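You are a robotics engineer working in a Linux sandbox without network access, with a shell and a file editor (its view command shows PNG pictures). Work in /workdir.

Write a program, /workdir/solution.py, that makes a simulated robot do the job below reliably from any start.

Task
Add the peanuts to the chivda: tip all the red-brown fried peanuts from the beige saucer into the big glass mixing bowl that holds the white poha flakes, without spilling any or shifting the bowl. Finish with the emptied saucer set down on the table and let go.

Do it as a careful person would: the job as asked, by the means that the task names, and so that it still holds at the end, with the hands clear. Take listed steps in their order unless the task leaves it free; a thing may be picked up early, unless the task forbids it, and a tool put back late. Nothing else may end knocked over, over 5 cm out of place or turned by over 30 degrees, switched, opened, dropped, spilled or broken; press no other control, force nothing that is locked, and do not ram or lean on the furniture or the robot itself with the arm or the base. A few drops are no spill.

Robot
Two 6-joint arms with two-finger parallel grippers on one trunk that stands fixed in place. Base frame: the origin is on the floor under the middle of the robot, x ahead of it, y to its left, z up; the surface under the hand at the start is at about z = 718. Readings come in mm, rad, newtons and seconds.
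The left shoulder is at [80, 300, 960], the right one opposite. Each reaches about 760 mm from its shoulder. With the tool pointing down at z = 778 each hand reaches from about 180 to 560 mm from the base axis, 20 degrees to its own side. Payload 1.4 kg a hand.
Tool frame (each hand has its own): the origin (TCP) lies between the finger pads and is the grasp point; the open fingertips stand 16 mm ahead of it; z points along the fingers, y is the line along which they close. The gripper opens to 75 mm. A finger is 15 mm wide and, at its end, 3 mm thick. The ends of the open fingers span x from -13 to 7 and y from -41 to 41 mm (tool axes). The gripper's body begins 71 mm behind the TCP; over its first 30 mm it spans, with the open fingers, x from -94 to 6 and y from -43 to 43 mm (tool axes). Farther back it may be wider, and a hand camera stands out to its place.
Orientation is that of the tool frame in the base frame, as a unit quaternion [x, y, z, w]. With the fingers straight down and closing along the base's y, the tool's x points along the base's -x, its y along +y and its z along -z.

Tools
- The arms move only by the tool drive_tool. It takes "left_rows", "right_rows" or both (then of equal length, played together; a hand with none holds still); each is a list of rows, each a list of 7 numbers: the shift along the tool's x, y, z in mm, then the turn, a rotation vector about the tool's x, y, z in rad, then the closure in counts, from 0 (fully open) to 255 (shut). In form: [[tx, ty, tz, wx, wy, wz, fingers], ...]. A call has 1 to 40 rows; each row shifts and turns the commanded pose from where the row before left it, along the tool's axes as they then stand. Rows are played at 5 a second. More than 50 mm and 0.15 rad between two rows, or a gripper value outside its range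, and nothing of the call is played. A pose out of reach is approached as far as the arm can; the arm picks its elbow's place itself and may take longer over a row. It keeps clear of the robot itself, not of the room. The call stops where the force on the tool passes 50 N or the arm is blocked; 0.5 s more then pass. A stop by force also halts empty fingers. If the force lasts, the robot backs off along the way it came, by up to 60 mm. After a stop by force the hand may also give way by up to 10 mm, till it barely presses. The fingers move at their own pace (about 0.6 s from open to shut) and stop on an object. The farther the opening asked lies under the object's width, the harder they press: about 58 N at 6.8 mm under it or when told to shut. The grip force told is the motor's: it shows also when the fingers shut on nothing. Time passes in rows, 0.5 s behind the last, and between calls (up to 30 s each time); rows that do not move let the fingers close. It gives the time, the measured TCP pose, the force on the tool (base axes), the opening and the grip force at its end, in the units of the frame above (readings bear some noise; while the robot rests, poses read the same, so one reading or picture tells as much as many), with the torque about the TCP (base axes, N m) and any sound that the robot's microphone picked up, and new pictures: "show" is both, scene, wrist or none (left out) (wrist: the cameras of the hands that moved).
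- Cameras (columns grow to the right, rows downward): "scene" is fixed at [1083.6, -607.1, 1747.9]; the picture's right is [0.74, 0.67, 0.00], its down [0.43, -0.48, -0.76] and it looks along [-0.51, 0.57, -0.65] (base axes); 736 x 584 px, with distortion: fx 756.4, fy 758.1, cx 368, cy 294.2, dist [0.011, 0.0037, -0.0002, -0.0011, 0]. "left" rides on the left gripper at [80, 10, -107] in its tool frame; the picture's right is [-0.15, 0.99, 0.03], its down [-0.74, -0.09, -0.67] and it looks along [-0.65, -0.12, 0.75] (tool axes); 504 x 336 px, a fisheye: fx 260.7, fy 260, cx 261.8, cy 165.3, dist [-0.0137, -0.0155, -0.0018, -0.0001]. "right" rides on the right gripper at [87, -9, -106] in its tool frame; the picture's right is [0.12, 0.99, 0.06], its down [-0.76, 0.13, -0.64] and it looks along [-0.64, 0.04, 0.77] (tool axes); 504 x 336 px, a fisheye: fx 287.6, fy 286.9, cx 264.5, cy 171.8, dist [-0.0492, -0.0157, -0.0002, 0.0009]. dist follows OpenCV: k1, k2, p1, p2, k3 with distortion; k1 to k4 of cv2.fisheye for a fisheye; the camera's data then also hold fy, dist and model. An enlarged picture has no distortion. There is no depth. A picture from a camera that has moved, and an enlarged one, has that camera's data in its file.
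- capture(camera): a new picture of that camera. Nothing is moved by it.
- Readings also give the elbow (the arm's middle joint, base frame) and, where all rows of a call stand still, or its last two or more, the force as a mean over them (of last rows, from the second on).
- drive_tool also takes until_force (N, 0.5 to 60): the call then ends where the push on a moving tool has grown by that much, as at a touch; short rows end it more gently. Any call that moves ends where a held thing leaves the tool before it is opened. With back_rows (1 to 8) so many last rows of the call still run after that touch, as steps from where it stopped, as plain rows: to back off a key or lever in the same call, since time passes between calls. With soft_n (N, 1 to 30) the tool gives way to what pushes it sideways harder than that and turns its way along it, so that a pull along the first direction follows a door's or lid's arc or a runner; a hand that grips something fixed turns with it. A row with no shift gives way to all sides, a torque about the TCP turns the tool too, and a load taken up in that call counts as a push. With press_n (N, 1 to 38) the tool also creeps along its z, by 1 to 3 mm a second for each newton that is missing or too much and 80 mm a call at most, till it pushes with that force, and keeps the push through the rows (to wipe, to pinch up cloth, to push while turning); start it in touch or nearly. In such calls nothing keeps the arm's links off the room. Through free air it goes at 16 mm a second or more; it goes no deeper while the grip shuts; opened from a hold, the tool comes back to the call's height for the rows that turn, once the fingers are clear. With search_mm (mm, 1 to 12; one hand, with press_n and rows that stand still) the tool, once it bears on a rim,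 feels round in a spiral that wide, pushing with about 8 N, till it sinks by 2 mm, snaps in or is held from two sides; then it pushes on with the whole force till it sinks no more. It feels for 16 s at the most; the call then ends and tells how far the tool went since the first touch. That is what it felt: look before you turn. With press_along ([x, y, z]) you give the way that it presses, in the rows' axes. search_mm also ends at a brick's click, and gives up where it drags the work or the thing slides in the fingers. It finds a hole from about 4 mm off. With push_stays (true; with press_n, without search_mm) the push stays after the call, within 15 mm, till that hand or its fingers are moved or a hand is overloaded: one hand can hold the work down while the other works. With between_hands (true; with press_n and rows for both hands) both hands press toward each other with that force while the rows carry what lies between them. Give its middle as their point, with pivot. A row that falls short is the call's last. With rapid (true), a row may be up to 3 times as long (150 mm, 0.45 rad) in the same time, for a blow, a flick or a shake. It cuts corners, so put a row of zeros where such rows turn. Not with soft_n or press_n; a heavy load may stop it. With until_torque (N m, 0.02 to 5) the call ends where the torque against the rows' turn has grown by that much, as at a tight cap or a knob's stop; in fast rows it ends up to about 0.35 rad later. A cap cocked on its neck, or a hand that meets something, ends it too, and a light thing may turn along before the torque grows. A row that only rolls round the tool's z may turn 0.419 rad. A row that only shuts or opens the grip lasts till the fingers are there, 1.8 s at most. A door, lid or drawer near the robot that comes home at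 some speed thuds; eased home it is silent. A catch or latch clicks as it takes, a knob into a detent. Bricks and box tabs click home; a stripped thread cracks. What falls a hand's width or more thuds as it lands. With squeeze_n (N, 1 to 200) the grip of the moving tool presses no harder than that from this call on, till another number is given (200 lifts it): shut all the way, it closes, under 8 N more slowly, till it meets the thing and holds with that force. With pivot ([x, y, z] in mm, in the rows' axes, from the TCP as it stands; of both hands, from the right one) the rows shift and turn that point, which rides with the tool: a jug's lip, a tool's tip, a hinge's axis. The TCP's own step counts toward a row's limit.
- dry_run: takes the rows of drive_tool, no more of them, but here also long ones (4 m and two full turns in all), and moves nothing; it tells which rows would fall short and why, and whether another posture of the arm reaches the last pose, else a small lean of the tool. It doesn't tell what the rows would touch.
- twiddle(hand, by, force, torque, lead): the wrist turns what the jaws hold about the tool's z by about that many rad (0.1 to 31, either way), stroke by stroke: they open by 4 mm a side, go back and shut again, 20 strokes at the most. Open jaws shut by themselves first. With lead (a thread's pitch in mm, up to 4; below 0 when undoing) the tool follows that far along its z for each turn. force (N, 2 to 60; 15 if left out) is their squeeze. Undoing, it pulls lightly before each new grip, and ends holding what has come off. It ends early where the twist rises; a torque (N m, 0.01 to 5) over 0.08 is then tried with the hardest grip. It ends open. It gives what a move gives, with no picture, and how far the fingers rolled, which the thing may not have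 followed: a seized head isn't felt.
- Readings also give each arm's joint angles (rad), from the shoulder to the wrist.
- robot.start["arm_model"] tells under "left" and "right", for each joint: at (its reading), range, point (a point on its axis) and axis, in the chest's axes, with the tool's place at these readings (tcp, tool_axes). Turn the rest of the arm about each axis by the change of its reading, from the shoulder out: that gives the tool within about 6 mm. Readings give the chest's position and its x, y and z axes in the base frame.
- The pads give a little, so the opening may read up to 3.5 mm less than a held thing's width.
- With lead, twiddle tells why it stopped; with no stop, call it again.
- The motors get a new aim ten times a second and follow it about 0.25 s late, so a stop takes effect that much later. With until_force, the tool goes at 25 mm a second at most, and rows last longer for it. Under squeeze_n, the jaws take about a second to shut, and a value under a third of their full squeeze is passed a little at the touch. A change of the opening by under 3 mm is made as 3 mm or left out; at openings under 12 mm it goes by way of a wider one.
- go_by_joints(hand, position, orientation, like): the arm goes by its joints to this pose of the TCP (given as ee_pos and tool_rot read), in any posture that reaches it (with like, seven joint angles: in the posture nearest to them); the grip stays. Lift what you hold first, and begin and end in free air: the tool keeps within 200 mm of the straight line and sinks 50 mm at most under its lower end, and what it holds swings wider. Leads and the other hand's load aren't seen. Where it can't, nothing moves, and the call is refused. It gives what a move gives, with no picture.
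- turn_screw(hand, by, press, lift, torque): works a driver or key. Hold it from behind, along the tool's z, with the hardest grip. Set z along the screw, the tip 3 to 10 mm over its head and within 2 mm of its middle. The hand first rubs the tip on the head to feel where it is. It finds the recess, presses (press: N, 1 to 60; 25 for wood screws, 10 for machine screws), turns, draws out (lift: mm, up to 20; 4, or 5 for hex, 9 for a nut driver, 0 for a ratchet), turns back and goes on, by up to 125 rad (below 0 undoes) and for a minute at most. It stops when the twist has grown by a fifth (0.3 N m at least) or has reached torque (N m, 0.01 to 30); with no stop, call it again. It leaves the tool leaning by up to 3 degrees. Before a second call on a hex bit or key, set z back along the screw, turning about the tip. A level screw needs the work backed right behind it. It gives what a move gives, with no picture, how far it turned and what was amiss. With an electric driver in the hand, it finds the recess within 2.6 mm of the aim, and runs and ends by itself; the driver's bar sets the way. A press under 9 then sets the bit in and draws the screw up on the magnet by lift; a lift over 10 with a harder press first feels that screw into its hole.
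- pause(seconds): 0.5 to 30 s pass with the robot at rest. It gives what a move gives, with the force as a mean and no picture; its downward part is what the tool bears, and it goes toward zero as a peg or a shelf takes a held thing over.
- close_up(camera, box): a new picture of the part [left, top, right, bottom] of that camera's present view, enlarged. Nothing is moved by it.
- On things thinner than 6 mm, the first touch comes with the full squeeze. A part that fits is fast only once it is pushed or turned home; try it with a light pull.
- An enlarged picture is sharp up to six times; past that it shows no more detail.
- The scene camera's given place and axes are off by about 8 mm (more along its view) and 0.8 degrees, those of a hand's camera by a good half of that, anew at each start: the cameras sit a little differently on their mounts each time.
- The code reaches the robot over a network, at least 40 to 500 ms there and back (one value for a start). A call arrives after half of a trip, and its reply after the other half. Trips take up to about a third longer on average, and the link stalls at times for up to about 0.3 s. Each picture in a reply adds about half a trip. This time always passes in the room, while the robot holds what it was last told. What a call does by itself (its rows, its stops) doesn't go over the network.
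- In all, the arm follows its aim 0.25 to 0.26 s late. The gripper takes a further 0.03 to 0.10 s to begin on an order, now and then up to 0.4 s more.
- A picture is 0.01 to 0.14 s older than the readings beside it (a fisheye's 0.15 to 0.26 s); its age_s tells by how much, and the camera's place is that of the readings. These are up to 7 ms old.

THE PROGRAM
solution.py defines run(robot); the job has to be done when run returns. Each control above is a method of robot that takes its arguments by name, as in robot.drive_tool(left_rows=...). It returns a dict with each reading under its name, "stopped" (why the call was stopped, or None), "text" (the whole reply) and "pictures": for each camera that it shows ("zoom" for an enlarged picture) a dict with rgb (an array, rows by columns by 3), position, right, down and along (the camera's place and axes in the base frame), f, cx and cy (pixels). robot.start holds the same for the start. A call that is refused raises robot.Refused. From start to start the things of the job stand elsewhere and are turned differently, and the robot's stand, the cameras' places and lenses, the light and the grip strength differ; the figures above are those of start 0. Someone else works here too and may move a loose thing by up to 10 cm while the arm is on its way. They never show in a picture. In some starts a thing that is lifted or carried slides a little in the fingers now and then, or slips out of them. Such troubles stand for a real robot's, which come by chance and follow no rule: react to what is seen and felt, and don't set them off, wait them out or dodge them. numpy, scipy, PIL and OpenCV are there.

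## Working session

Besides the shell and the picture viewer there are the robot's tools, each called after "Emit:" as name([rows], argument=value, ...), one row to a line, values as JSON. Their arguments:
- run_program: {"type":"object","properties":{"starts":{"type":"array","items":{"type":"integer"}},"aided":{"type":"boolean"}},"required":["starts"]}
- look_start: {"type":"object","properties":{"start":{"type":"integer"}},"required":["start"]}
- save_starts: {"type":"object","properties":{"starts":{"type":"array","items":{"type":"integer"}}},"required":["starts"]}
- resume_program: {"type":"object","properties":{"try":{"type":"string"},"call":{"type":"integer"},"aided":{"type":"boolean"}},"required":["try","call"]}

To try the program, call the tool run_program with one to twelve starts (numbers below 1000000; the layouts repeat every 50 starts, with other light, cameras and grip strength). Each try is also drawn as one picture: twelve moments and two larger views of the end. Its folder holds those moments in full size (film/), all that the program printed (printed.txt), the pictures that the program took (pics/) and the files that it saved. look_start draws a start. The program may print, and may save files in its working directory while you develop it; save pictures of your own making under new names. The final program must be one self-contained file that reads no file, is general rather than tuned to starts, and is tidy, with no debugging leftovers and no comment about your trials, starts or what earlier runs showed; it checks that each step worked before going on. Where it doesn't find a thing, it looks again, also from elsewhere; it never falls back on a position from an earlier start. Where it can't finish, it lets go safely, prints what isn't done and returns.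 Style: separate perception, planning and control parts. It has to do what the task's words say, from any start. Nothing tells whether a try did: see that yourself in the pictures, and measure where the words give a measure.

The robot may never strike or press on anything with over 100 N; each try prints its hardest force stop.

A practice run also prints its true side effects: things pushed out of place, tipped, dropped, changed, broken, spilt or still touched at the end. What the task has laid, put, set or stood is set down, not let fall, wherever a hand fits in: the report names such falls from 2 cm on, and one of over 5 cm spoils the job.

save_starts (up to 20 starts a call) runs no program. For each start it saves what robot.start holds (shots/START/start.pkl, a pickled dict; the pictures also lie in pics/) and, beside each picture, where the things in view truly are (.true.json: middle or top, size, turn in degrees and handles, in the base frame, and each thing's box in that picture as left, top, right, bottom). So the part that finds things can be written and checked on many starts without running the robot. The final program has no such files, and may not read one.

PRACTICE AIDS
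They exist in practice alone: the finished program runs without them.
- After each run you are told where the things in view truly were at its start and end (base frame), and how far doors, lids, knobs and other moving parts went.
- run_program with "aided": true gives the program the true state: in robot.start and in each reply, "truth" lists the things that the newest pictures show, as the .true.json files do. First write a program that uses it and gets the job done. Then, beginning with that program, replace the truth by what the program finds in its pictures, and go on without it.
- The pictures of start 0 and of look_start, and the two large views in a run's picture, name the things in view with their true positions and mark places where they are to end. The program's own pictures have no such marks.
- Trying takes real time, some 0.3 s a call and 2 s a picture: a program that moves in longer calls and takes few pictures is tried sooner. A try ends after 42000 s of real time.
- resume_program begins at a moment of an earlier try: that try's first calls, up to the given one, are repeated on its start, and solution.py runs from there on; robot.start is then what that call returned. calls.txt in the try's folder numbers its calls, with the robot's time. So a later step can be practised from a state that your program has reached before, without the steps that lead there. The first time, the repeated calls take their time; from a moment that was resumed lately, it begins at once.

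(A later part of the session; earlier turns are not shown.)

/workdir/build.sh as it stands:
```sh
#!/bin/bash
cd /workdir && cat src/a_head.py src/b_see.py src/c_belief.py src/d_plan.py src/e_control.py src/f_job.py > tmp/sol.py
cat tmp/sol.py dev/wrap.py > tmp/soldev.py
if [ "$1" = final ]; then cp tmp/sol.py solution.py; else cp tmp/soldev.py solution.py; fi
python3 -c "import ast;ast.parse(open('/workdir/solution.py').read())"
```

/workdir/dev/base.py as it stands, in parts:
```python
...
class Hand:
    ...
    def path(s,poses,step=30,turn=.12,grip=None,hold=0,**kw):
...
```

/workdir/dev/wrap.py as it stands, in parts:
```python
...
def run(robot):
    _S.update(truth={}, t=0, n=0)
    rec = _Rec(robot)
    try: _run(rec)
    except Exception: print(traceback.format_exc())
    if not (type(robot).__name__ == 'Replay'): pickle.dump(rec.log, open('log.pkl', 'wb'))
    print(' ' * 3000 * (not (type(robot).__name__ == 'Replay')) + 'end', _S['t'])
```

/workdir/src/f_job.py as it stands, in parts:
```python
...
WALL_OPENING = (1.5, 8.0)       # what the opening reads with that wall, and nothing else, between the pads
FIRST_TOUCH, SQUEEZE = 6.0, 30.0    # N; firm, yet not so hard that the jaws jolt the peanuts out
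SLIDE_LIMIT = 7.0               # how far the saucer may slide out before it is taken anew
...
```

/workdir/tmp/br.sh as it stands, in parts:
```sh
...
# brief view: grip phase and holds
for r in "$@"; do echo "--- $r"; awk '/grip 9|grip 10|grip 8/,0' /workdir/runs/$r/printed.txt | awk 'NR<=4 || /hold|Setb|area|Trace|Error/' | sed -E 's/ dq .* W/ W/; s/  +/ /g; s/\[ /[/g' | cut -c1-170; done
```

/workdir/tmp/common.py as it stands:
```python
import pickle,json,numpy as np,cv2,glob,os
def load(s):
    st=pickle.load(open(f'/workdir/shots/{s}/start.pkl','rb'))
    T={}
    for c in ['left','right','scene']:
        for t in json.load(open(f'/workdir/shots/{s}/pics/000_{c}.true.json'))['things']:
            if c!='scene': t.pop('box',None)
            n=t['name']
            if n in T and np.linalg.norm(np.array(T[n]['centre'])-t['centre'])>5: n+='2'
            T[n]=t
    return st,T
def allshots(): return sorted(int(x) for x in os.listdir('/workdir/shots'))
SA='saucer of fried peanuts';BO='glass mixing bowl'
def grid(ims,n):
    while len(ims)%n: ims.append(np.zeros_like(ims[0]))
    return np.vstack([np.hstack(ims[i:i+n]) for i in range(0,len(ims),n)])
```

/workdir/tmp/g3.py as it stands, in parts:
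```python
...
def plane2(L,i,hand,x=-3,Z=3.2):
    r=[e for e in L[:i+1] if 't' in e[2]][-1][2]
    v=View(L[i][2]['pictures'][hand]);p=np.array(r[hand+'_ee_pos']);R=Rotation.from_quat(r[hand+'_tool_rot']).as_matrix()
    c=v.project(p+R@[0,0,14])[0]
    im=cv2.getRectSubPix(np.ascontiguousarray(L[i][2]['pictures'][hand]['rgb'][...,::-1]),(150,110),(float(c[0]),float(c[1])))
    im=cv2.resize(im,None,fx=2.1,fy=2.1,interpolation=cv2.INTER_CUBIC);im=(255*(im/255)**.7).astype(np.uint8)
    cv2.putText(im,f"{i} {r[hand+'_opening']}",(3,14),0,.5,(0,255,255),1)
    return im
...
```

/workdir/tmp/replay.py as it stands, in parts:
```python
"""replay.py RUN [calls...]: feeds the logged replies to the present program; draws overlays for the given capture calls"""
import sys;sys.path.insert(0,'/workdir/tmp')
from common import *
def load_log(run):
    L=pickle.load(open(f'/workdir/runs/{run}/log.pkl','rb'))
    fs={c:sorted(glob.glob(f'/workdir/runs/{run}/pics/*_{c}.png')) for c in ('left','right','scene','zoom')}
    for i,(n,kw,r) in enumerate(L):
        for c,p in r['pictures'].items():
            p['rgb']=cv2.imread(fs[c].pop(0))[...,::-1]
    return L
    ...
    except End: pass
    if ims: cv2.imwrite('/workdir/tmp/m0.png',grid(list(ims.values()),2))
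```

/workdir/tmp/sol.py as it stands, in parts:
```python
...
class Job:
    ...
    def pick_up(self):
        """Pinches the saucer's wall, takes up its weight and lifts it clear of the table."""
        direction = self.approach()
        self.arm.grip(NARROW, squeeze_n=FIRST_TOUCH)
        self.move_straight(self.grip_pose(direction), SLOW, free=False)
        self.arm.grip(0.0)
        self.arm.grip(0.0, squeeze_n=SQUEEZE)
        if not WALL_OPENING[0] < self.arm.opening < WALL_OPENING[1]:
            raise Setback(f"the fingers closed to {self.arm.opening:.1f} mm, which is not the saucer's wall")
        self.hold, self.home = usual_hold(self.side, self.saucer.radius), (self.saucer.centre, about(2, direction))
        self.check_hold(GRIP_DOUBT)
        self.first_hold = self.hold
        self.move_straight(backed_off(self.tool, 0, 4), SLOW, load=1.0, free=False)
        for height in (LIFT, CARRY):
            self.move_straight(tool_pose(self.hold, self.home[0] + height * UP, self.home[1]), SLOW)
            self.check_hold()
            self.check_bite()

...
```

Emit:
run_program(starts=[13,18,20,23,0,15], aided=true)

```text
start 13: the program ran to its end; ended at 126 s after 58 calls; force stops 0; side effects: spilled 1 ml, and the words allow no drop; picture: runs/034_start13/film.png
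truly, at the start (base frame, mm): saucer of fried peanuts middle [371.0, -83.0, 753.0], turned 67.0 degrees; glass mixing bowl middle [682.0, 178.0, 804.0], turned -29.0 degrees; saucer of chana dal middle [538.0, 457.0, 750.0], turned -90.0 degrees; spoon middle [586.0, -247.0, 748.0], turned 1.0 degrees; teaspoon middle [621.0, -316.0, 746.0], turned 18.0 degrees; napkin middle [627.0, -439.0, 741.0], its own corners [[524.0, -352.0, 740.0], [525.0, -358.0, 741.0], [531.0, -356.0, 742.0], [534.0, -353.0, 744.0]], 26% lying open; steel snack bowl middle [447.0, 577.0, 760.0], turned -99.0 degrees; round wooden board middle [660.0, 177.0, 752.0], turned -85.0 degrees; openwork place mat middle [680.0, 181.0, 740.0], turned -85.0 degrees; flowered plate middle [638.0, -83.0, 751.0], turned -57.0 degrees; salt cup middle [723.0, -225.0, 750.0], turned -59.0 degrees; artificial fir tree middle [762.0, 335.0, 823.0], turned -85.0 degrees; steel snack bowl middle [621.0, 581.0, 760.0], turned -63.0 degrees; kitchen scale tare button middle [409.0, 688.0, 758.0], slid to -0.0 (shut 0.0, open 2.0); turmeric cup middle [782.0, -347.0, 750.0], turned -141.0 degrees; chilli cup middle [758.0, -157.0, 750.0], turned -37.0 degrees
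truly, at the end (base frame, mm): saucer of fried peanuts middle [365.0, -75.0, 753.0], turned 68.0 degrees; glass mixing bowl middle [682.0, 178.0, 804.0], turned -29.0 degrees; saucer of chana dal middle [538.0, 457.0, 750.0], turned -90.0 degrees
truly, parts that move: kitchen scale tare button slides from 0 (shut) to 2 (open) mm: -0 at the start, -0 to -0 on the way, -0 at the end
                                                                                                                                                                                                                                                                                                                                                                                                                                                                                                                                                                                                                                                                                                                                                                                                                                                                                                                                                                                                                                                                                                                                                                                                                                                                                                                                                                                                                                                                                                                                                                                                                                                                                                                                                                                                                                                                                                                                                                                                                                                                                         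                                                                                                                                                                                                                                                                                                                                                                                                                                                                                                 end 126.5

start 18: the program ran to its end; ended at 135 s after 62 calls; force stops 0; side effects: none; picture: runs/034_start18/film.png
truly, at the start (base frame, mm): saucer of fried peanuts middle [332.0, -89.0, 823.0], turned 111.0 degrees; glass mixing bowl middle [715.0, 70.0, 879.0], turned -84.0 degrees; saucer of chana dal middle [569.0, 387.0, 819.0], turned -63.0 degrees; spoon middle [566.0, -357.0, 817.0], turned -30.0 degrees; steel snack bowl middle [536.0, 532.0, 830.0], turned -39.0 degrees; flowered plate middle [661.0, -200.0, 820.0], turned -61.0 degrees; teaspoon middle [647.0, -464.0, 816.0], turned 6.0 degrees; napkin middle [621.0, -596.0, 810.0], its own corners [[514.0, -491.0, 808.0], [514.0, -498.0, 810.0], [521.0, -496.0, 811.0], [525.0, -493.0, 812.0]], 26% lying open; round wooden board middle [706.0, 87.0, 821.0], turned -89.0 degrees; kitchen scale tare button middle [519.0, 661.0, 828.0], slid to -0.0 (shut 0.0, open 2.0); steel snack bowl middle [709.0, 525.0, 830.0], turned -46.0 degrees; salt cup middle [772.0, -426.0, 820.0], turned -126.0 degrees; openwork place mat middle [729.0, 90.0, 809.0], turned -89.0 degrees; chilli cup middle [823.0, -320.0, 820.0], turned -121.0 degrees; artificial fir tree middle [831.0, 255.0, 898.0], turned -89.0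 degrees; artificial spider plant middle [824.0, -132.0, 907.0], turned -89.0 degrees
truly, at the end (base frame, mm): saucer of fried peanuts middle [336.0, -85.0, 823.0], turned 109.0 degrees; glass mixing bowl middle [715.0, 70.0, 879.0], turned -84.0 degrees; saucer of chana dal middle [569.0, 387.0, 819.0], turned -63.0 degrees; spoon middle [566.0, -357.0, 817.0], turned -30.0 degrees; steel snack bowl middle [536.0, 532.0, 830.0], turned -39.0 degrees; teaspoon middle [647.0, -464.0, 816.0], turned 6.0 degrees
truly, parts that move: kitchen scale tare button slides from 0 (shut) to 2 (open) mm: -0 at the start, -0 to -0 on the way, -0 at the end
                                                                                                                                                                                                                                                                                                                                                                                                                                                                                                                                                                                                                                                                                                                                                                                                                                                                                                                                                                                                                                                                                                                                                                                                                                                                                                                                                                                                                                                                                                                                                                                                                                                                                                                                                                                                       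                                                                                                                                                                                                                                                                                                                                                                                                                                                                                                                                                                                                                                                                                                                                                                                   end 135.1

start 20: the program ran to its end; ended at 134 s after 64 calls; force stops 0; side effects: none; picture: runs/034_start20/film.png
truly, at the start (base frame, mm): saucer of fried peanuts middle [380.0, -49.0, 784.0], turned 164.0 degrees; glass mixing bowl middle [677.0, 19.0, 836.0], turned 68.0 degrees; saucer of chana dal middle [546.0, 335.0, 781.0], turned -47.0 degrees; spoon middle [497.0, -379.0, 778.0], turned -25.0 degrees; teaspoon middle [478.0, -440.0, 777.0], turned -22.0 degrees; flowered plate middle [595.0, -216.0, 781.0], turned -66.0 degrees; steel snack bowl middle [520.0, 496.0, 791.0], turned -103.0 degrees; salt cup middle [641.0, -376.0, 781.0], turned -140.0 degrees; napkin middle [528.0, -580.0, 772.0], its own corners [[436.0, -475.0, 770.0], [435.0, -481.0, 772.0], [443.0, -479.0, 772.0], [446.0, -477.0, 774.0]], 26% lying open; steel snack bowl middle [658.0, 474.0, 791.0], turned -148.0 degrees; kitchen scale tare button middle [529.0, 614.0, 788.0], slid to -0.0 (shut 0.0, open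 2.0); chilli cup middle [750.0, -302.0, 781.0], turned -95.0 degrees; turmeric cup middle [690.0, -508.0, 781.0], turned -131.0 degrees; round wooden board middle [659.0, 47.0, 783.0], turned -94.0 degrees; artificial spider plant middle [752.0, -165.0, 863.0], turned -94.0 degrees; openwork place mat middle [680.0, 48.0, 771.0], turned -94.0 degrees
truly, at the end (base frame, mm): saucer of fried peanuts middle [377.0, -50.0, 784.0], turned 163.0 degrees; glass mixing bowl middle [677.0, 19.0, 836.0], turned 68.0 degrees; spoon middle [497.0, -379.0, 778.0], turned -25.0 degrees; teaspoon middle [478.0, -440.0, 777.0], turned -22.0 degrees; saucer of chana dal middle [546.0, 335.0, 781.0], turned -47.0 degrees; steel snack bowl middle [520.0, 496.0, 791.0], turned -103.0 degrees; flowered plate middle [595.0, -216.0, 781.0], turned -66.0 degrees; salt cup middle [641.0, -376.0, 781.0], turned -140.0 degrees; napkin middle [528.0, -580.0, 772.0], its own corners [[436.0, -475.0, 770.0], [435.0, -481.0, 772.0], [443.0, -479.0, 772.0], [446.0, -477.0, 774.0]], 26% lying open
truly, parts that move: kitchen scale tare button slides from 0 (shut) to 2 (open) mm: -0 at the start, -0 to -0 on the way, -0 at the end
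                                                                                                                                                                                                                                                                                                                                                                                                                                                                                                                                                                                                                                                                                                                                                                                                                                                                                                                                                                                                                                                                                                                                                                                                                                                                                                                                                                                                                                                                                                                                                                                                                                                                                                                                                                                                                                                                                                                                                                                                                                                                                                                                                                                                                                                                                                                                                                                                                                                                                                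                                                                                          end 133.7

start 23: the program ran to its end; ended at 137 s after 62 calls; force stops 0; side effects: none; picture: runs/034_start23/film.png
truly, at the start (base frame, mm): saucer of fried peanuts middle [332.0, -46.0, 840.0], turned 147.0 degrees; glass mixing bowl middle [688.0, 68.0, 897.0], turned 97.0 degrees; saucer of chana dal middle [583.0, 417.0, 837.0], turned -55.0 degrees; teaspoon middle [554.0, -448.0, 833.0], turned -1.0 degrees; spoon middle [605.0, -386.0, 834.0], turned 2.0 degrees; flowered plate middle [631.0, -187.0, 838.0], turned -64.0 degrees; steel snack bowl middle [505.0, 544.0, 848.0], turned -79.0 degrees; napkin middle [575.0, -579.0, 827.0], its own corners [[473.0, -470.0, 826.0], [472.0, -477.0, 827.0], [480.0, -475.0, 828.0], [484.0, -472.0, 830.0]], 26% lying open; salt cup middle [735.0, -333.0, 837.0], turned -90.0 degrees; round wooden board middle [687.0, 97.0, 839.0], turned -92.0 degrees; steel snack bowl middle [696.0, 522.0, 848.0], turned -94.0 degrees; openwork place mat middle [710.0, 99.0, 826.0], turned -92.0 degrees; chilli cup middle [793.0, -273.0, 837.0], turned -109.0 degrees; artificial fir tree middle [818.0, 259.0, 917.0], turned -92.0 degrees; artificial spider plant middle [796.0, -125.0, 927.0], turned -92.0 degrees
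truly, at the end (base frame, mm): saucer of fried peanuts middle [333.0, -45.0, 840.0], turned 147.0 degrees; glass mixing bowl middle [688.0, 68.0, 897.0], turned 97.0 degrees; teaspoon middle [554.0, -448.0, 833.0], turned -1.0 degrees; saucer of chana dal middle [583.0, 417.0, 837.0], turned -55.0 degrees; spoon middle [605.0, -386.0, 834.0], turned 2.0 degrees; flowered plate middle [631.0, -187.0, 838.0], turned -64.0 degrees; napkin middle [575.0, -579.0, 827.0], its own corners [[473.0, -470.0, 826.0], [472.0, -477.0, 827.0], [480.0, -475.0, 828.0], [484.0, -472.0, 830.0]], 26% lying open
                                                                                                                                                                                                                                                                                                                                                                                                                                                                                                                                                                                                                                                                                                                                                                                                                                                                                                                                                                                                                                                                                                                                                                                                                                                                                                                                                                                                                                                                                                                                                                                                                                                                                                                                                                                                                                                                   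                                                                                                                                                                                                                                                                                                                                                                                                                                                                                                                                                                                                                                                                                                                       end 136.7

start 0: the program ran to its end; ended at 184 s after 87 calls; force stops 0; side effects: none; picture: runs/034_start0/film.png
truly, at the start (base frame, mm): saucer of fried peanuts middle [370.0, 54.0, 731.0], turned 52.0 degrees; glass mixing bowl middle [672.0, 216.0, 781.0], turned 95.0 degrees; teaspoon middle [600.0, -271.0, 724.0], turned 2.0 degrees; spoon middle [587.0, -186.0, 726.0], turned -14.0 degrees; saucer of chana dal middle [549.0, 499.0, 728.0], turned -84.0 degrees; napkin middle [667.0, -407.0, 720.0], its own corners [[560.0, -324.0, 718.0], [561.0, -330.0, 720.0], [567.0, -327.0, 721.0], [570.0, -324.0, 722.0]], 26% lying open; round wooden board middle [677.0, 216.0, 730.0], turned -83.0 degrees; steel snack bowl middle [449.0, 614.0, 738.0], turned -131.0 degrees; openwork place mat middle [697.0, 221.0, 719.0], turned -83.0 degrees; flowered plate middle [664.0, -47.0, 729.0], turned -55.0 degrees; artificial fir tree middle [773.0, 380.0, 796.0], turned -83.0 degrees; salt cup middle [781.0, -255.0, 729.0], turned -53.0 degrees; steel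 snack bowl middle [625.0, 630.0, 738.0], turned -50.0 degrees; turmeric cup middle [806.0, -333.0, 729.0], turned -102.0 degrees
truly, at the end (base frame, mm): saucer of fried peanuts middle [374.0, 18.0, 731.0], turned 49.0 degrees; glass mixing bowl middle [672.0, 216.0, 781.0], turned 95.0 degrees
                                                                                                                                                                                                                                                                                                                                                                                                                                                                                                                                                                                                                                                                                                                                                                                                                                                                                                                                                                                                                                                                                                                                                                                                                                                                                                                                                                                                                                                                                                                                                                                                                                                                                                                                                                                                                                                                                                                                                                                                                                                                                                                                                                            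                                                                                                                                                                                                                                                                                                                                                                                                              end 184.2

start 15: the program ran to its end; ended at 323 s after 151 calls; force stops 0; side effects: spilled 8 ml or g; spilled 8 ml, and the words allow no drop; something was spilt; picture: runs/034_start15/film.png
truly, at the start (base frame, mm): saucer of fried peanuts middle [338.0, -68.0, 783.0], turned -7.0 degrees; glass mixing bowl middle [726.0, 164.0, 835.0], turned -142.0 degrees; saucer of chana dal middle [560.0, 437.0, 780.0], turned -85.0 degrees; spoon middle [606.0, -281.0, 778.0], turned 22.0 degrees; teaspoon middle [667.0, -337.0, 776.0], turned 1.0 degrees; napkin middle [669.0, -474.0, 771.0], its own corners [[563.0, -384.0, 770.0], [563.0, -390.0, 771.0], [570.0, -388.0, 772.0], [573.0, -385.0, 773.0]], 26% lying open; round wooden board middle [703.0, 162.0, 782.0], turned -85.0 degrees; steel snack bowl middle [530.0, 611.0, 790.0], turned -135.0 degrees; flowered plate middle [680.0, -106.0, 781.0], turned -57.0 degrees; steel snack bowl middle [647.0, 558.0, 790.0], turned -95.0 degrees; openwork place mat middle [723.0, 166.0, 770.0], turned -85.0 degrees; artificial fir tree middle [807.0, 325.0, 852.0], turned -85.0 degrees; chilli cup middle [789.0, -209.0, 780.0], turned -102.0 degrees; salt cup middle [802.0, -321.0, 780.0], turned -130.0 degrees; kitchen scale tare button middle [496.0, 723.0, 788.0], slid to -0.0 (shut 0.0, open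 2.0)
truly, at the end (base frame, mm): saucer of fried peanuts middle [328.0, -75.0, 783.0], turned 6.0 degrees; glass mixing bowl middle [726.0, 164.0, 835.0], turned -142.0 degrees; saucer of chana dal middle [560.0, 437.0, 780.0], turned -85.0 degrees
truly, parts that move: kitchen scale tare button slides from 0 (shut) to 2 (open) mm: -0 at the start, -0 to -0 on the way, -0 at the end
                                                                                                                                                                                                                                                                                                                                                                                                                                                                                                                                                                                                                                                                                                                                                                                                                                                                                                                                                                                                                                                                                                                                                                                                                                                                                                                                                                                                                                                                                                                                                                                                                                                                                                                                                                                                                                                                                                                                                                                                                                                                                   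                                                                                                                                                                                                                                                                                                                                                                                                                                                                                                       end 323.1
```

```bash
cd /workdir && python3 tmp/sm.py 034; grep -E 'hold|Setback|grip|== (line|level|put|let)' runs/034_start15/printed.txt | sed -e 's/zero.*//' -e 's/ err.*//' | cut -c1-130 | head -50
```

```text
* 034_start0 left -1 left -1 184.2 s ['Setback: the left arm was stopped: stopped in row 14 (left hand): the held thing left the tool; the commanded ']  area ['0.0']
   in [-0.8  0.3  0.5] rot [ 2.7  0.7 -0.7] tilt 2.7 | bite 6 6 7 7 3 2 2 4 5 0 1 -2 -2 -2 1 -2 | cx -7 -7 -6 -6 -3 -5 -5 -6 -6 -1 -2 -1 -1 -1 -2 2 | op 4.9 4.5 4.2 3.8 3.5
   lip (-10 -5 15) (-5 -6 5) (4 -9 16) gap 31.0 hand 45.0 bowl SSLSSLLLL
* 034_start13 left -1 126.5 s   area ['0.0']
   in [ 0.5 -1.1  1.5] rot [ 2.6 -0.   0. ] tilt 2.9 | bite 13 13 13 10 5 4 4 4 3 3 -0 -3 -2 -7 | cx -7 -7 -7 -5 -5 -1 -1 -1 -0 3 6 5 7 8 | op 5.3 4.9 4.6 3.8 3.4
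   lip (-11 -1 13) (-7 1 -0) (-8 6 16) gap 25.0 hand 33.0 bowl SSLLLL
* 034_start15 left -1 left -1 left -1 323.1 s ['Setback: the left arm was stopped: stopped in row 15 (left hand): the held thing left the tool; the commanded ', 'Setback: peanuts are left in the saucer']  area ['56.66', '0.0']
   in [0.7 0.1 0.8] rot [ 2.7  2.8 -2.8] tilt 4.2 | bite 6 6 9 9 9 9 9 6 6 6 5 4 3 3 1 -3 8 8 8 4 4 4 4 4 4 4 4 4 4 4 | cx -8 -8 -6 -6 -6 -5 -5 -2 0 2 4 5 6 8 10 11 -7 -7 -7 -1 -1 -1 -1 -1 -1 -1 -1 -1 -1 -1 | op 5.3 5.5 5.0 4.8 4.6 4.3 3.8
   lip (-14 -4 10) (-14 -4 7) (-7 -4 7) (-13 -6 6) (-11 -5 11) gap 25.0 hand 40.0 bowl SSLSSLLLLSSLLLL
* 034_start18 left -1 135.1 s   area ['0.0']
   in [-0.8 -2.   1.5] rot [ 2.5  1.3 -1.3] tilt 3.1 | bite 10 10 9 8 8 8 8 8 8 8 8 8 8 3 | cx -9 -9 -9 -10 -8 -8 -8 -8 -6 -6 -6 -6 -3 1 | op 5.0 4.8 4.4 3.8
   lip (-12 -5 7) (-6 -2 6) (-5 -5 17) gap 28.0 hand 36.0 bowl SSLLLL
* 034_start20 right 1 133.7 s   area ['0.0']
   in [ 3.9 -0.1  0.7] rot [-2.8  0.3  0.3] tilt 2.9 | bite 13 12 9 8 9 4 4 8 8 8 8 8 6 4 | cx -6 -4 -5 -3 -3 -3 -3 -2 -2 -2 -2 -2 -2 2 | op 5.3 4.6 4.0
   lip (-16 4 13) (-16 2 19) (-11 4 15) gap 19.0 hand 37.0 bowl SSRRRR
* 034_start23 left -1 136.7 s   area ['0.0']
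   in [ 0.4 -0.8  1.2] rot [ 2.3  0.9 -0.9] tilt 2.6 | bite 13 13 14 12 14 8 8 9 9 9 9 9 6 9 | cx -7 -6 -7 -5 -8 -8 -8 -7 -7 -7 -7 -7 -4 -4 | op 5.6 5.3
   lip (-14 -3 9) (-10 -1 7) (-4 -2 11) gap 25.0 hand 36.0 bowl SSLLLL
[ 10  19.2] grip 22.0 22.3 0.0
[ 20  36.7] grip 11.0 15.4 0.0
[ 22  40.9] grip 0.0 5.5 9.3
[ 23  42.0] grip 0.0 5.3 27.6
[ 24  42.0] hold bite [6.3 0.1] cx -8.5 rot [ 2.7  2.8 -2.8] op 5.3 tilt 4.2 true 3
[ 27  47.4] hold bite [6.3 0.1] cx -8.5 rot [ 2.7  2.8 -2.8] op 5.3 tilt 0.5 true 2
Setback: the left arm was stopped: stopped in row 15 (left hand): the held thing left the tool; the commanded pose is now the meas
[ 28  51.8] == let_go left -1 
[ 29  53.0] grip 15.0 14.9 0.0
[ 32  60.3] grip 75.0 74.9 0.0
[ 40  75.8] grip 22.0 21.8 0.1
[ 50  93.2] grip 11.0 12.0 0.0
[ 52  97.9] grip 0.0 5.8 7.6
[ 53  99.0] grip 0.0 5.5 27.0
[ 54  99.0] hold bite [ 8.9 -0.7] cx -5.5 rot [ 1.9  1.1 -1.1] op 5.5 tilt 2.0 true 3
[ 57 104.2] hold bite [ 8.9 -0.7] cx -5.5 rot [ 1.9  1.1 -1.1] op 5.5 tilt 1.0 true 1
[ 59 107.9] hold bite [ 8.9 -0.7] cx -5.5 rot [ 1.9  1.1 -1.1] op 5.5 tilt 0.2 true 1
[ 59 107.9] == line_up left -1 
[ 61 116.6] hold bite [ 8.8 -0.8] cx -4.7 rot [ 2.6  2.1 -2.1] op 5.3 tilt 1.6 true 4
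[ 63 119.9] hold bite [ 9.1 -0.8] cx -5.1 rot [ 2.1  2.2 -2.2] op 5.3 tilt 19.9 true 18
[ 65 123.4] hold bite [ 6.  -0.3] cx -1.7 rot [ 1.6  5.5 -5.4] op 5.3 tilt 35.6 true 35
[ 67 125.6] hold bite [ 6.2 -0.8] cx 0.1 rot [ 1.4  7.3 -7.1] op 5.0 tilt 37.5 true 37
[ 69 130.6] hold bite [ 5.5 -1.3] cx 1.5 rot [ 1.4  7.3 -7.1] op 5.0 tilt 59.9 true 59
[ 71 134.6] hold bite [ 5.1 -1.5] cx 4.0 rot [  0.7  11.3 -10.9] op 5.0 tilt 69.8 true 70
[ 73 140.2] hold bite [ 3.9 -2. ] cx 4.9 rot [  0.5  11.2 -10.7] op 4.8 tilt 90.4 true 90
[ 75 144.3] hold bite [ 2.9 -2.8] cx 6.1 rot [  1.1  11.3 -11. ] op 4.8 tilt 104.7 true 105
[ 78 150.6] hold bite [ 2.8 -3.4] cx 8.0 rot [ -0.2  13.8 -13.1] op 4.8 tilt 116.6 true 117
[ 78 150.6] == put_back left -1 
[ 78 150.6] == level left -1 
[ 81 162.0] hold bite [ 1.2 -3.4] cx 10.2 rot [ -1.3  15.  -14.1] op 4.8 tilt 1.7 true 3
[ 83 170.8] hold bite [-3.1 -3.2] cx 11.0 rot [ -1.   15.1 -14.3] op 4.6 tilt 0.2 true 1
[ 85 176.0] == let_go left -1 
[ 86 177.2] grip 15.0 14.6 0.2
[ 89 184.6] grip 75.0 74.9 0.0
Setback: peanuts are left in the saucer
[ 99 205.5] grip 22.0 22.1 0.1
[109 222.3] grip 11.0 12.0 0.0
[111 226.2] grip 0.0 4.8 7.3
[112 227.3] grip 0.0 4.6 27.7
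[113 227.3] hold bite [ 7.8 -0.3] cx -7.1 rot [ 2.  2. -2.] op 4.6 tilt 2.7 true 3
[116 232.5] hold bite [ 7.8 -0.3] cx -7.1 rot [ 2.  2. -2.] op 4.6 tilt 0.2 true 1
[118 236.5] hold bite [ 7.8 -0.3] cx -7.1 rot [ 2.  2. -2.] op 4.3 tilt 0.3 true 1
[118 236.5] == line_up left -1 
[120 244.9] hold bite [ 4.  -0.1] cx -1.3 rot [ 2.2  6.3 -6.1] op 3.8 tilt 5.7 true 6
[122 248.5] hold bite [ 3.6 -0.7] cx -0.8 rot [ 2.8  6.2 -6.1] op 3.8 tilt 19.8 true 20
[124 251.8] hold bite [ 3.7 -0.7] cx -0.8 rot [ 2.8  6.2 -6.1] op 3.8 tilt 39.9 true 40
[126 253.8] hold bite [ 4.5 -0.8] cx -0.7 rot [ 1.8  5.8 -5.7] op 3.8 tilt 40.8 true 40
[128 258.8] hold bite [ 4.5 -0.8] cx -0.7 rot [ 1.8  5.8 -5.7] op 3.8 tilt 59.7 true 59
[130 262.5] hold bite [ 4.5 -0.8] cx -0.7 rot [ 1.8  5.8 -5.7] op 3.8 tilt 74.9 true 74
[132 266.9] hold bite [ 4.5 -0.8] cx -0.7 rot [ 1.8  5.8 -5.7] op 3.8 tilt 90.0 true 89
```

```bash
cd /workdir && sed -i 's/^FIRST_TOUCH, SQUEEZE = 6.0, 30.0/FIRST_TOUCH, SQUEEZE = 6.0, 200.0/' src/f_job.py && sed -i "s/print(' ' \* 3000 \* (not (type(robot).__name__ == 'Replay')) + 'end', _S\['t'\])/print(' ' * 3000 * (not (type(robot).__name__ == 'Replay')) + 'end', _S['t'])/" dev/wrap.py && ./build.sh
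```

```text
(no output)
```

Emit:
run_program(starts=[13,18,2,23,0,15], aided=true)

```text
start 13: the program ran to its end; ended at 128 s after 61 calls; force stops 0; side effects: none; picture: runs/035_start13/film.png
truly, at the start (base frame, mm): saucer of fried peanuts middle [371.0, -83.0, 753.0], turned 67.0 degrees; glass mixing bowl middle [682.0, 178.0, 804.0], turned -29.0 degrees; saucer of chana dal middle [538.0, 457.0, 750.0], turned -90.0 degrees; spoon middle [586.0, -247.0, 748.0], turned 1.0 degrees; teaspoon middle [621.0, -316.0, 746.0], turned 18.0 degrees; napkin middle [627.0, -439.0, 741.0], its own corners [[524.0, -352.0, 740.0], [525.0, -358.0, 741.0], [531.0, -356.0, 742.0], [534.0, -353.0, 744.0]], 26% lying open; steel snack bowl middle [447.0, 577.0, 760.0], turned -99.0 degrees; round wooden board middle [660.0, 177.0, 752.0], turned -85.0 degrees; openwork place mat middle [680.0, 181.0, 740.0], turned -85.0 degrees; flowered plate middle [638.0, -83.0, 751.0], turned -57.0 degrees; salt cup middle [723.0, -225.0, 750.0], turned -59.0 degrees; artificial fir tree middle [762.0, 335.0, 823.0], turned -85.0 degrees; steel snack bowl middle [621.0, 581.0, 760.0], turned -63.0 degrees; kitchen scale tare button middle [409.0, 688.0, 758.0], slid to -0.0 (shut 0.0, open 2.0); turmeric cup middle [782.0, -347.0, 750.0], turned -141.0 degrees; chilli cup middle [758.0, -157.0, 750.0], turned -37.0 degrees
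truly, at the end (base frame, mm): saucer of fried peanuts middle [368.0, -74.0, 753.0], turned 59.0 degrees; glass mixing bowl middle [682.0, 178.0, 804.0], turned -29.0 degrees; saucer of chana dal middle [538.0, 457.0, 750.0], turned -90.0 degrees; steel snack bowl middle [447.0, 577.0, 760.0], turned -99.0 degrees
truly, parts that move: kitchen scale tare button slides from 0 (shut) to 2 (open) mm: -0 at the start, -0 to -0 on the way, -0 at the end
                                                                                                                                                                                                                                                                                                                                                                                                                                                                                                                                                                                                                                                                                                                                                                                                                                                                                                                                                                                                                                                                                                                                                                                                                                                                                                                                                                                                                                                                                                                                                                                                                                                                                                                                                                                                                                                                                                                                                                                                                    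                                                                                                                                                                                                                                                                                                                                                                                                                                                                                                                                                                      end 128.2

start 18: the program ran to its end; ended at 135 s after 62 calls; force stops 0; side effects: none; picture: runs/035_start18/film.png
truly, at the start (base frame, mm): saucer of fried peanuts middle [332.0, -89.0, 823.0], turned 111.0 degrees; glass mixing bowl middle [715.0, 70.0, 879.0], turned -84.0 degrees; saucer of chana dal middle [569.0, 387.0, 819.0], turned -63.0 degrees; spoon middle [566.0, -357.0, 817.0], turned -30.0 degrees; steel snack bowl middle [536.0, 532.0, 830.0], turned -39.0 degrees; flowered plate middle [661.0, -200.0, 820.0], turned -61.0 degrees; teaspoon middle [647.0, -464.0, 816.0], turned 6.0 degrees; napkin middle [621.0, -596.0, 810.0], its own corners [[514.0, -491.0, 808.0], [514.0, -498.0, 810.0], [521.0, -496.0, 811.0], [525.0, -493.0, 812.0]], 26% lying open; round wooden board middle [706.0, 87.0, 821.0], turned -89.0 degrees; kitchen scale tare button middle [519.0, 661.0, 828.0], slid to -0.0 (shut 0.0, open 2.0); steel snack bowl middle [709.0, 525.0, 830.0], turned -46.0 degrees; salt cup middle [772.0, -426.0, 820.0], turned -126.0 degrees; openwork place mat middle [729.0, 90.0, 809.0], turned -89.0 degrees; chilli cup middle [823.0, -320.0, 820.0], turned -121.0 degrees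; artificial fir tree middle [831.0, 255.0, 898.0], turned -89.0 degrees; artificial spider plant middle [824.0, -132.0, 907.0], turned -89.0 degrees
truly, at the end (base frame, mm): saucer of fried peanuts middle [333.0, -80.0, 823.0], turned 110.0 degrees; glass mixing bowl middle [715.0, 70.0, 879.0], turned -84.0 degrees; saucer of chana dal middle [569.0, 387.0, 819.0], turned -63.0 degrees; spoon middle [566.0, -357.0, 817.0], turned -30.0 degrees; steel snack bowl middle [536.0, 532.0, 830.0], turned -39.0 degrees; teaspoon middle [647.0, -464.0, 816.0], turned 6.0 degrees
truly, parts that move: kitchen scale tare button slides from 0 (shut) to 2 (open) mm: -0 at the start, -0 to -0 on the way, -0 at the end
                                                                                                                                                                                                                                                                                                                                                                                                                                                                                                                                                                                                                                                                                                                                                                                                                                                                                                                                                                                                                                                                                                                                                                                                                                                                                                                                                                                                                                                                                                                                                                                                                                                                                                                                       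                                                                                                                                                                                                                                                                                                                                                                                                                                                                                                                                                                                                                                                                                                                                                                                                                                                   end 134.8

start 2: the program ran to its end; ended at 147 s after 67 calls; force stops 0; side effects: spilled 4 ml or g; spilled 4 ml, and the words allow no drop; something was spilt; picture: runs/035_start2/film.png
truly, at the start (base frame, mm): saucer of fried peanuts middle [357.0, -258.0, 785.0], turned -173.0 degrees; glass mixing bowl middle [724.0, 80.0, 837.0], turned 111.0 degrees; spoon middle [553.0, -328.0, 780.0], turned -27.0 degrees; saucer of chana dal middle [612.0, 375.0, 782.0], turned -55.0 degrees; teaspoon middle [576.0, -427.0, 779.0], turned 7.0 degrees; flowered plate middle [639.0, -190.0, 783.0], turned -66.0 degrees; steel snack bowl middle [581.0, 526.0, 792.0], turned -146.0 degrees; napkin middle [574.0, -552.0, 773.0], its own corners [[482.0, -448.0, 772.0], [482.0, -454.0, 773.0], [489.0, -452.0, 774.0], [492.0, -450.0, 776.0]], 26% lying open; salt cup middle [706.0, -424.0, 783.0], turned -54.0 degrees; steel snack bowl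 middle [713.0, 478.0, 792.0], turned -51.0 degrees; kitchen scale tare button middle [552.0, 644.0, 790.0], slid to -0.0 (shut 0.0, open 2.0); round wooden board middle [701.0, 71.0, 784.0], turned -94.0 degrees; chilli cup middle [799.0, -333.0, 783.0], turned -76.0 degrees; openwork place mat middle [722.0, 73.0, 772.0], turned -94.0 degrees; artificial spider plant middle [794.0, -138.0, 868.0], turned -94.0 degrees; artificial fir tree middle [828.0, 218.0, 856.0], turned -94.0 degrees
truly, at the end (base frame, mm): saucer of fried peanuts middle [356.0, -250.0, 785.0], turned -177.0 degrees; glass mixing bowl middle [724.0, 80.0, 837.0], turned 111.0 degrees; saucer of chana dal middle [612.0, 375.0, 782.0], turned -55.0 degrees
truly, parts that move: kitchen scale tare button slides from 0 (shut) to 2 (open) mm: -0 at the start, -0 to -0 on the way, -0 at the end
                                                                                                                                                                                                                                                                                                                                                                                                                                                                                                                                                                                                                                                                                                                                                                                                                                                                                                                                                                                                                                                                                                                                                                                                                                                                                                                                                                                                                                                                                                                                                                       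                                                                                                                                                                                                                                                                                                                                                                                                                                                                                                                                                                                                                                                                                                                                                                                                                                                                                                                                                                                                                   end 146.6

start 23: the program ran to its end; ended at 259 s after 117 calls; force stops 0; side effects: none; picture: runs/035_start23/film.png
truly, at the start (base frame, mm): saucer of fried peanuts middle [332.0, -46.0, 840.0], turned 147.0 degrees; glass mixing bowl middle [688.0, 68.0, 897.0], turned 97.0 degrees; saucer of chana dal middle [583.0, 417.0, 837.0], turned -55.0 degrees; teaspoon middle [554.0, -448.0, 833.0], turned -1.0 degrees; spoon middle [605.0, -386.0, 834.0], turned 2.0 degrees; flowered plate middle [631.0, -187.0, 838.0], turned -64.0 degrees; steel snack bowl middle [505.0, 544.0, 848.0], turned -79.0 degrees; napkin middle [575.0, -579.0, 827.0], its own corners [[473.0, -470.0, 826.0], [472.0, -477.0, 827.0], [480.0, -475.0, 828.0], [484.0, -472.0, 830.0]], 26% lying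 open; salt cup middle [735.0, -333.0, 837.0], turned -90.0 degrees; round wooden board middle [687.0, 97.0, 839.0], turned -92.0 degrees; steel snack bowl middle [696.0, 522.0, 848.0], turned -94.0 degrees; openwork place mat middle [710.0, 99.0, 826.0], turned -92.0 degrees; chilli cup middle [793.0, -273.0, 837.0], turned -109.0 degrees; artificial fir tree middle [818.0, 259.0, 917.0], turned -92.0 degrees; artificial spider plant middle [796.0, -125.0, 927.0], turned -92.0 degrees
truly, at the end (base frame, mm): saucer of fried peanuts middle [332.0, -47.0, 840.0], turned 150.0 degrees; glass mixing bowl middle [688.0, 68.0, 897.0], turned 97.0 degrees; teaspoon middle [554.0, -448.0, 833.0], turned -1.0 degrees; saucer of chana dal middle [583.0, 417.0, 837.0], turned -55.0 degrees; napkin middle [575.0, -579.0, 827.0], its own corners [[473.0, -470.0, 826.0], [472.0, -477.0, 827.0], [480.0, -475.0, 828.0], [484.0, -472.0, 830.0]], 26% lying open; spoon middle [605.0, -385.0, 834.0], turned 2.0 degrees; flowered plate middle [631.0, -187.0, 838.0], turned -64.0 degrees
                                                                                                                                                                                                                                                                                                                                                                                                                                                                                                                                                                                                                                                                                                                                                                                                                                                                                                                                                                                                                                                                                                                                                                                                                                                                                                                                                        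                                                                                                                                                                                                                                                                                                                                                                                                                                                                                                                                                                                                                                                                                                                                                                                                                                                                                                                                                                                                                                                                                                                                                                                                                                  end 258.4

start 0: the program ran to its end; ended at 133 s after 58 calls; force stops 0; side effects: spilled 10 ml or g; spilled 10 ml, and the words allow no drop; something was spilt; picture: runs/035_start0/film.png
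truly, at the start (base frame, mm): saucer of fried peanuts middle [370.0, 54.0, 731.0], turned 52.0 degrees; glass mixing bowl middle [672.0, 216.0, 781.0], turned 95.0 degrees; teaspoon middle [600.0, -271.0, 724.0], turned 2.0 degrees; spoon middle [587.0, -186.0, 726.0], turned -14.0 degrees; saucer of chana dal middle [549.0, 499.0, 728.0], turned -84.0 degrees; napkin middle [667.0, -407.0, 720.0], its own corners [[560.0, -324.0, 718.0], [561.0, -330.0, 720.0], [567.0, -327.0, 721.0], [570.0, -324.0, 722.0]], 26% lying open; round wooden board middle [677.0, 216.0, 730.0], turned -83.0 degrees; steel snack bowl middle [449.0, 614.0, 738.0], turned -131.0 degrees; openwork place mat middle [697.0, 221.0, 719.0], turned -83.0 degrees; flowered plate middle [664.0, -47.0, 729.0], turned -55.0 degrees; artificial fir tree middle [773.0, 380.0, 796.0], turned -83.0 degrees; salt cup middle [781.0, -255.0, 729.0], turned -53.0 degrees; steel snack bowl middle [625.0, 630.0, 738.0], turned -50.0 degrees; turmeric cup middle [806.0, -333.0, 729.0], turned -102.0 degrees
truly, at the end (base frame, mm): saucer of fried peanuts middle [372.0, 60.0, 731.0], turned 43.0 degrees; glass mixing bowl middle [672.0, 216.0, 781.0], turned 95.0 degrees; steel snack bowl middle [449.0, 614.0, 738.0], turned -131.0 degrees; saucer of chana dal middle [549.0, 499.0, 728.0], turned -84.0 degrees
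                                                                                                                                                                                                                                                                                                                                                                                                                                                                                                                                                                                                                                                                                                                                                                                                                                                                                                                                                                                                                                                                                                                                                                                                                                                                                                                                                                                                                                                                                                                                                                                                                                                                                                                                                                                                                                                                                                                                                                                                                                                                                                                                                                                                                                                                                                                                                                                                                                                                                                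                                                                                          end 132.7

start 15: the program ran to its end; ended at 137 s after 62 calls; force stops 0; side effects: spilled 11 ml or g; spilled 11 ml, and the words allow no drop; something was spilt; picture: runs/035_start15/film.png
truly, at the start (base frame, mm): saucer of fried peanuts middle [338.0, -68.0, 783.0], turned -7.0 degrees; glass mixing bowl middle [726.0, 164.0, 835.0], turned -142.0 degrees; saucer of chana dal middle [560.0, 437.0, 780.0], turned -85.0 degrees; spoon middle [606.0, -281.0, 778.0], turned 22.0 degrees; teaspoon middle [667.0, -337.0, 776.0], turned 1.0 degrees; napkin middle [669.0, -474.0, 771.0], its own corners [[563.0, -384.0, 770.0], [563.0, -390.0, 771.0], [570.0, -388.0, 772.0], [573.0, -385.0, 773.0]], 26% lying open; round wooden board middle [703.0, 162.0, 782.0], turned -85.0 degrees; steel snack bowl middle [530.0, 611.0, 790.0], turned -135.0 degrees; flowered plate middle [680.0, -106.0, 781.0], turned -57.0 degrees; steel snack bowl middle [647.0, 558.0, 790.0], turned -95.0 degrees; openwork place mat middle [723.0, 166.0, 770.0], turned -85.0 degrees; artificial fir tree middle [807.0, 325.0, 852.0], turned -85.0 degrees; chilli cup middle [789.0, -209.0, 780.0], turned -102.0 degrees; salt cup middle [802.0, -321.0, 780.0], turned -130.0 degrees; kitchen scale tare button middle [496.0, 723.0, 788.0], slid to -0.0 (shut 0.0, open 2.0)
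truly, at the end (base frame, mm): saucer of fried peanuts middle [339.0, -64.0, 783.0], turned -7.0 degrees; glass mixing bowl middle [726.0, 164.0, 835.0], turned -142.0 degrees; saucer of chana dal middle [560.0, 437.0, 780.0], turned -85.0 degrees
truly, parts that move: kitchen scale tare button slides from 0 (shut) to 2 (open) mm: -0 at the start, -0 to -0 on the way, -0 at the end
                                                                                                                                                                                                                                                                                                                                                                                                                                                                                                                                                                                                                                                                                                                                                                                                                                                                                                                                                                                                                                                                                                                                                                                                                                                                                                                                                                                                                                                                                                                                                                                                                                                                                                                                                                                                                                                                                                                                                                                                                                                                                        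                                                                                                                                                                                                                                                                                                                                                                                                                                                                                                  end 136.8
```

```bash
cd /workdir && python3 tmp/sm.py 035
```

```text
* 035_start0 left -1 132.7 s   area ['0.0']
   in [ 1.3 -0.2  1. ] rot [ 2.4  1.2 -1.2] tilt 2.7 | bite 8 8 2 2 -1 -2 -2 -4 -4 -4 -4 -4 -9 -14 | cx -6 -6 -4 -4 -6 -4 -4 -4 -4 -4 -2 -2 9 12 | op 4.2 3.5 3.8 3.1
   lip (-12 -6 14) (-5 -4 9) (1 -7 12) gap 29.0 hand 47.0 bowl SSLLLL
* 035_start13 left -1 128.2 s   area ['0.0']
   in [ 2.1 -0.7  1.5] rot [ 0.8  0.8 -0.8] tilt 1.3 | bite 11 12 15 4 5 -1 -1 0 0 -1 -1 -3 -3 -3 | cx -7 -8 -7 -5 -4 -5 -5 6 6 12 12 11 11 11 | op 6.5 6.8 4.6 3.8
   lip (1 -11 9) (7 0 -3) (-7 8 11) gap 28.0 hand 38.0 bowl SSLLlSL
* 035_start15 left -1 136.8 s   area ['0.0']
   in [ 1.  -0.8  1.6] rot [ 2.4  3.8 -3.8] tilt 5.3 | bite 6 7 7 7 2 2 2 0 2 -1 0 0 1 0 | cx -7 -6 -6 -5 -4 -5 -5 -4 -5 -5 -7 -7 -4 -5 | op 4.8 4.6 4.3 3.8
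   lip (-15 -6 2) (-12 -4 7) (-6 -7 16) gap 23.0 hand 43.0 bowl SSLLLL
* 035_start18 left -1 134.8 s   area ['0.0']
   in [ 0.1 -1.7  0.5] rot [ 2.4  1.1 -1.1] tilt 2.6 | bite 9 9 9 3 2 1 1 1 -0 0 0 -1 -4 -5 | cx -9 -9 -9 -0 0 -1 0 0 -2 2 2 0 -0 0 | op 4.7 3.8 3.7
   lip (-11 -6 8) (-6 -6 4) (-2 -7 16) gap 27.0 hand 40.0 bowl SSLLLL
* 035_start2 left -1 146.6 s   area ['0.0']
   in [ 0.6 -1.2  2.2] rot [ 3.8  1.5 -1.5] tilt 4.1 | bite 9 8 6 7 7 7 7 7 7 6 5 5 3 3 | cx -8 -8 -8 -9 -9 -9 -8 -8 -8 -7 -8 -8 -6 -4 | op 5.2 5.0 4.9 4.7 4.3
   lip (-12 -1 4) (-8 0 2) (-8 -2 12) gap 26.0 hand 38.0 bowl SSLLLL
* 035_start23 left -1 left -1 258.4 s ['Setback: peanuts are left in the saucer']  area ['31.82', '0.0']
   in [ 2.2 -1.3  1.1] rot [ 2.7  2.  -2. ] tilt 3.3 | bite 9 9 5 5 5 8 8 9 9 9 9 9 9 4 10 10 10 10 10 10 10 10 9 8 8 7 6 3 | cx -8 -8 -7 -2 -9 -8 -8 -8 -8 -8 -8 -8 -8 -1 -8 -8 -8 -8 -8 -8 -8 -8 -8 -9 -9 -7 -4 2 | op 5.3 5.0 4.0 4.6 3.6
   lip (-14 -5 10) (-8 -2 8) (-6 -5 10) (-11 -5 2) (-7 -6 5) gap 26.0 hand 39.0 bowl SSLLLLSSLLLL
```

```bash
cd /workdir && cat > tmp/h1.py <<'E'
"""h1.py N RUN..: hand pictures from the last before the grip on"""
import sys;sys.path.insert(0,'/workdir/tmp')
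from replay import *
n=int(sys.argv[1]);ims=[]
for run in sys.argv[2:]:
    L=load_log(run);k=[i for i,e in enumerate(L) if 'squeeze_n' in e[1]][0];hand=[a for a in L[k][1] if a.endswith('_rows')][0][:-5]
    js=[i for i in range(k-1,len(L)) if L[i][0]=='capture' and hand in L[i][2]['pictures']][:n]
    from sol import Rotation
    side=1 if Rotation.from_quat(L[k][2][hand+'_tool_rot']).as_matrix()[2,1]>0 else -1
    for j in js:
        im=np.ascontiguousarray(L[j][2]['pictures'][hand]['rgb'][:240,(110 if side<0 else 210):(310 if side<0 else 410),::-1])
        im=cv2.resize(im,None,fx=1.3,fy=1.3,interpolation=cv2.INTER_CUBIC);cv2.putText(im,f'{run[9:]} c{j}',(3,14),0,.5,(0,255,255),1);ims.append(im)
cv2.imwrite('/workdir/tmp/m0.png',grid(ims,n))
E
OMP_NUM_THREADS=1 python3 tmp/h1.py 6 035_start2 035_start15 034_start13; for s in 2 15 0; do grep -E 'hold|grip|move' runs/035_start$s/printed.txt | awk '/grip 11/,0' | head -14 | sed -E 's/ dq .* W/ W/; s/ err \[[^]]*\] *$//; s/  +/ /g; s/\[ /[/g' | cut -c1-110; echo; done
```

```text
[22 41.7] grip 11.0 15.1 0.3
[23 44.4] move l err [0.6 -1.2 2.2] W 2.40 f [-2.4, 4.7, 2.7] op 11.9
[24 46.3] grip 0.0 5.8 7.2
[25 47.4] grip 0.0 5.2 58.3
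[26 47.4] hold bite [8.6 2.1] cx -7.8 rot [3.8 1.5 -1.5] op 5.2 tilt 4.1 true 4
[27 50.5] move l err [0.4 -0.3 -1.9] W 2.40 f [1.1, -0.8, -4.1] op 5.2
[28 52.5] move l err [-0.8 0. -4.4] W 2.64 f [1.4, -0.4, -3.5] op 5.2
[29 52.5] hold bite [8.4 1.5] cx -8.4 rot [3.5 1.2 -1.2] op 5.2 tilt 0.7 true 1
[30 56.6] move l err [1. -1.2 -0.2] W 2.66 f [0.5, -1.2, -4.5] op 5.0
[31 56.6] hold bite [5.6 2.3] cx -8.2 rot [3.2 0.6 -0.7] op 5.0 tilt 0.9 true 1
[33 66.4] move l err [0.7 -0. 8.3] W 2.59 f [-7.2, 1.7, -3.1] op 5.0
[34 66.4] hold bite [7.3 2.3] cx -8.8 rot [3.5 1.2 -1.2] op 5.0 tilt 1.1 true 1 err [9.8 0.3 -0.3] lip [95. -3
[35 69.8] move l err [0.5 0.9 4.6] W 2.51 f [-4.5, 1.5, -3.4] op 5.0
[36 69.8] hold bite [7.3 2.3] cx -8.8 rot [3.5 1.2 -1.2] op 5.0 tilt 20.0 true 20 err [8.7 -2.1 2. ] lip [9. -

[20 36.5] grip 11.0 10.3 0.1
[21 38.8] move l err [1. -0.8 1.6] W 2.40 f [-2.6, 2.8, 2.6] op 10.6
[22 40.2] grip 0.0 5.8 5.6
[23 41.2] grip 0.0 4.8 57.1
[24 41.2] hold bite [6. -0.4] cx -7.3 rot [2.4 3.8 -3.8] op 4.8 tilt 5.3 true 4
[25 44.4] move l err [2.9 -2.1 0.7] W 2.40 f [1.4, -0.7, -3.4] op 4.8
[26 46.6] move l err [2.1 -2.6 2.4] W 2.18 f [3.1, -2.3, -3.7] op 4.8
[27 46.6] hold bite [7. -0.5] cx -6.5 rot [2.7 2.8 -2.8] op 4.8 tilt 1.9 true 2
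[28 50.4] move l err [-0.5 -0.4 -1.4] W 2.15 f [-0.5, 0.0, -4.5] op 4.8
[29 50.4] hold bite [7. -0.5] cx -6.5 rot [2.7 2.8 -2.8] op 4.8 tilt 0.3 true 1
[30 58.6] move l err [-0.7 -2.2 6.7] W 1.79 f [-6.3, 0.4, -2.8] op 4.8
[31 58.6] hold bite [7.4 -0.7] cx -5.1 rot [3.9 -0.6 0.3] op 4.8 tilt 5.3 true 1 err [-1.8 1.9 -2.1] lip [53. 
[32 61.6] move l err [1.5 1.4 4.9] W 1.67 f [-6.9, 1.2, -2.6] op 4.6
[33 61.6] hold bite [2.3 -0.4] cx -4.4 rot [2.4 2. -2.1] op 4.6 tilt 17.2 true 16 err [1.7 -1.8 -5.6] lip [8. 

[16 31.4] grip 11.0 12.2 0.0
[17 34.3] move l err [1.3 -0.2 1. ] W 2.40 f [-1.1, 0.7, -1.0] op 12.2
[18 36.2] grip 0.0 4.9 6.8
[19 37.3] grip 0.0 4.2 57.8
[20 37.3] hold bite [8.1 1.7] cx -5.5 rot [2.4 1.2 -1.2] op 4.2 tilt 2.7 true 2
[21 40.5] move l err [-1.9 0.9 -1.3] W 2.40 f [1.5, -1.2, -5.6] op 4.2
[22 42.7] move l err [-2.5 1.2 -1.5] W 2.42 f [-0.7, -0.4, -4.3] op 4.2
[23 42.7] hold bite [8.1 1.7] cx -5.5 rot [2.4 1.2 -1.2] op 4.2 tilt 0.3 true 1
[24 46.8] move l err [-0.6 -0.1 -1. ] W 2.53 f [-0.2, -0.2, -4.7] op 3.5
[25 46.8] hold bite [1.7 1.2] cx -3.9 rot [1.5 0.5 -0.5] op 3.5 tilt 1.3 true 1
[26 53.5] move l err [0.2 -1.3 5. ] W 2.51 f [-4.4, -0.6, -1.6] op 3.8
[27 53.5] hold bite [1.7 1.2] cx -3.9 rot [1.5 0.5 -0.5] op 3.8 tilt 0.6 true 0 err [3.8 5.4 0.7] lip [64. -32
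[28 56.7] move l err [1.9 0. 5.1] W 2.58 f [-5.1, 0.2, -1.4] op 3.5
[29 56.7] hold bite [-1.1 1.7] cx -5.9 rot [1.5 0.2 -0.2] op 3.5 tilt 20.1 true 19 err [4.8 -0.7 -0.3] lip [8.
```

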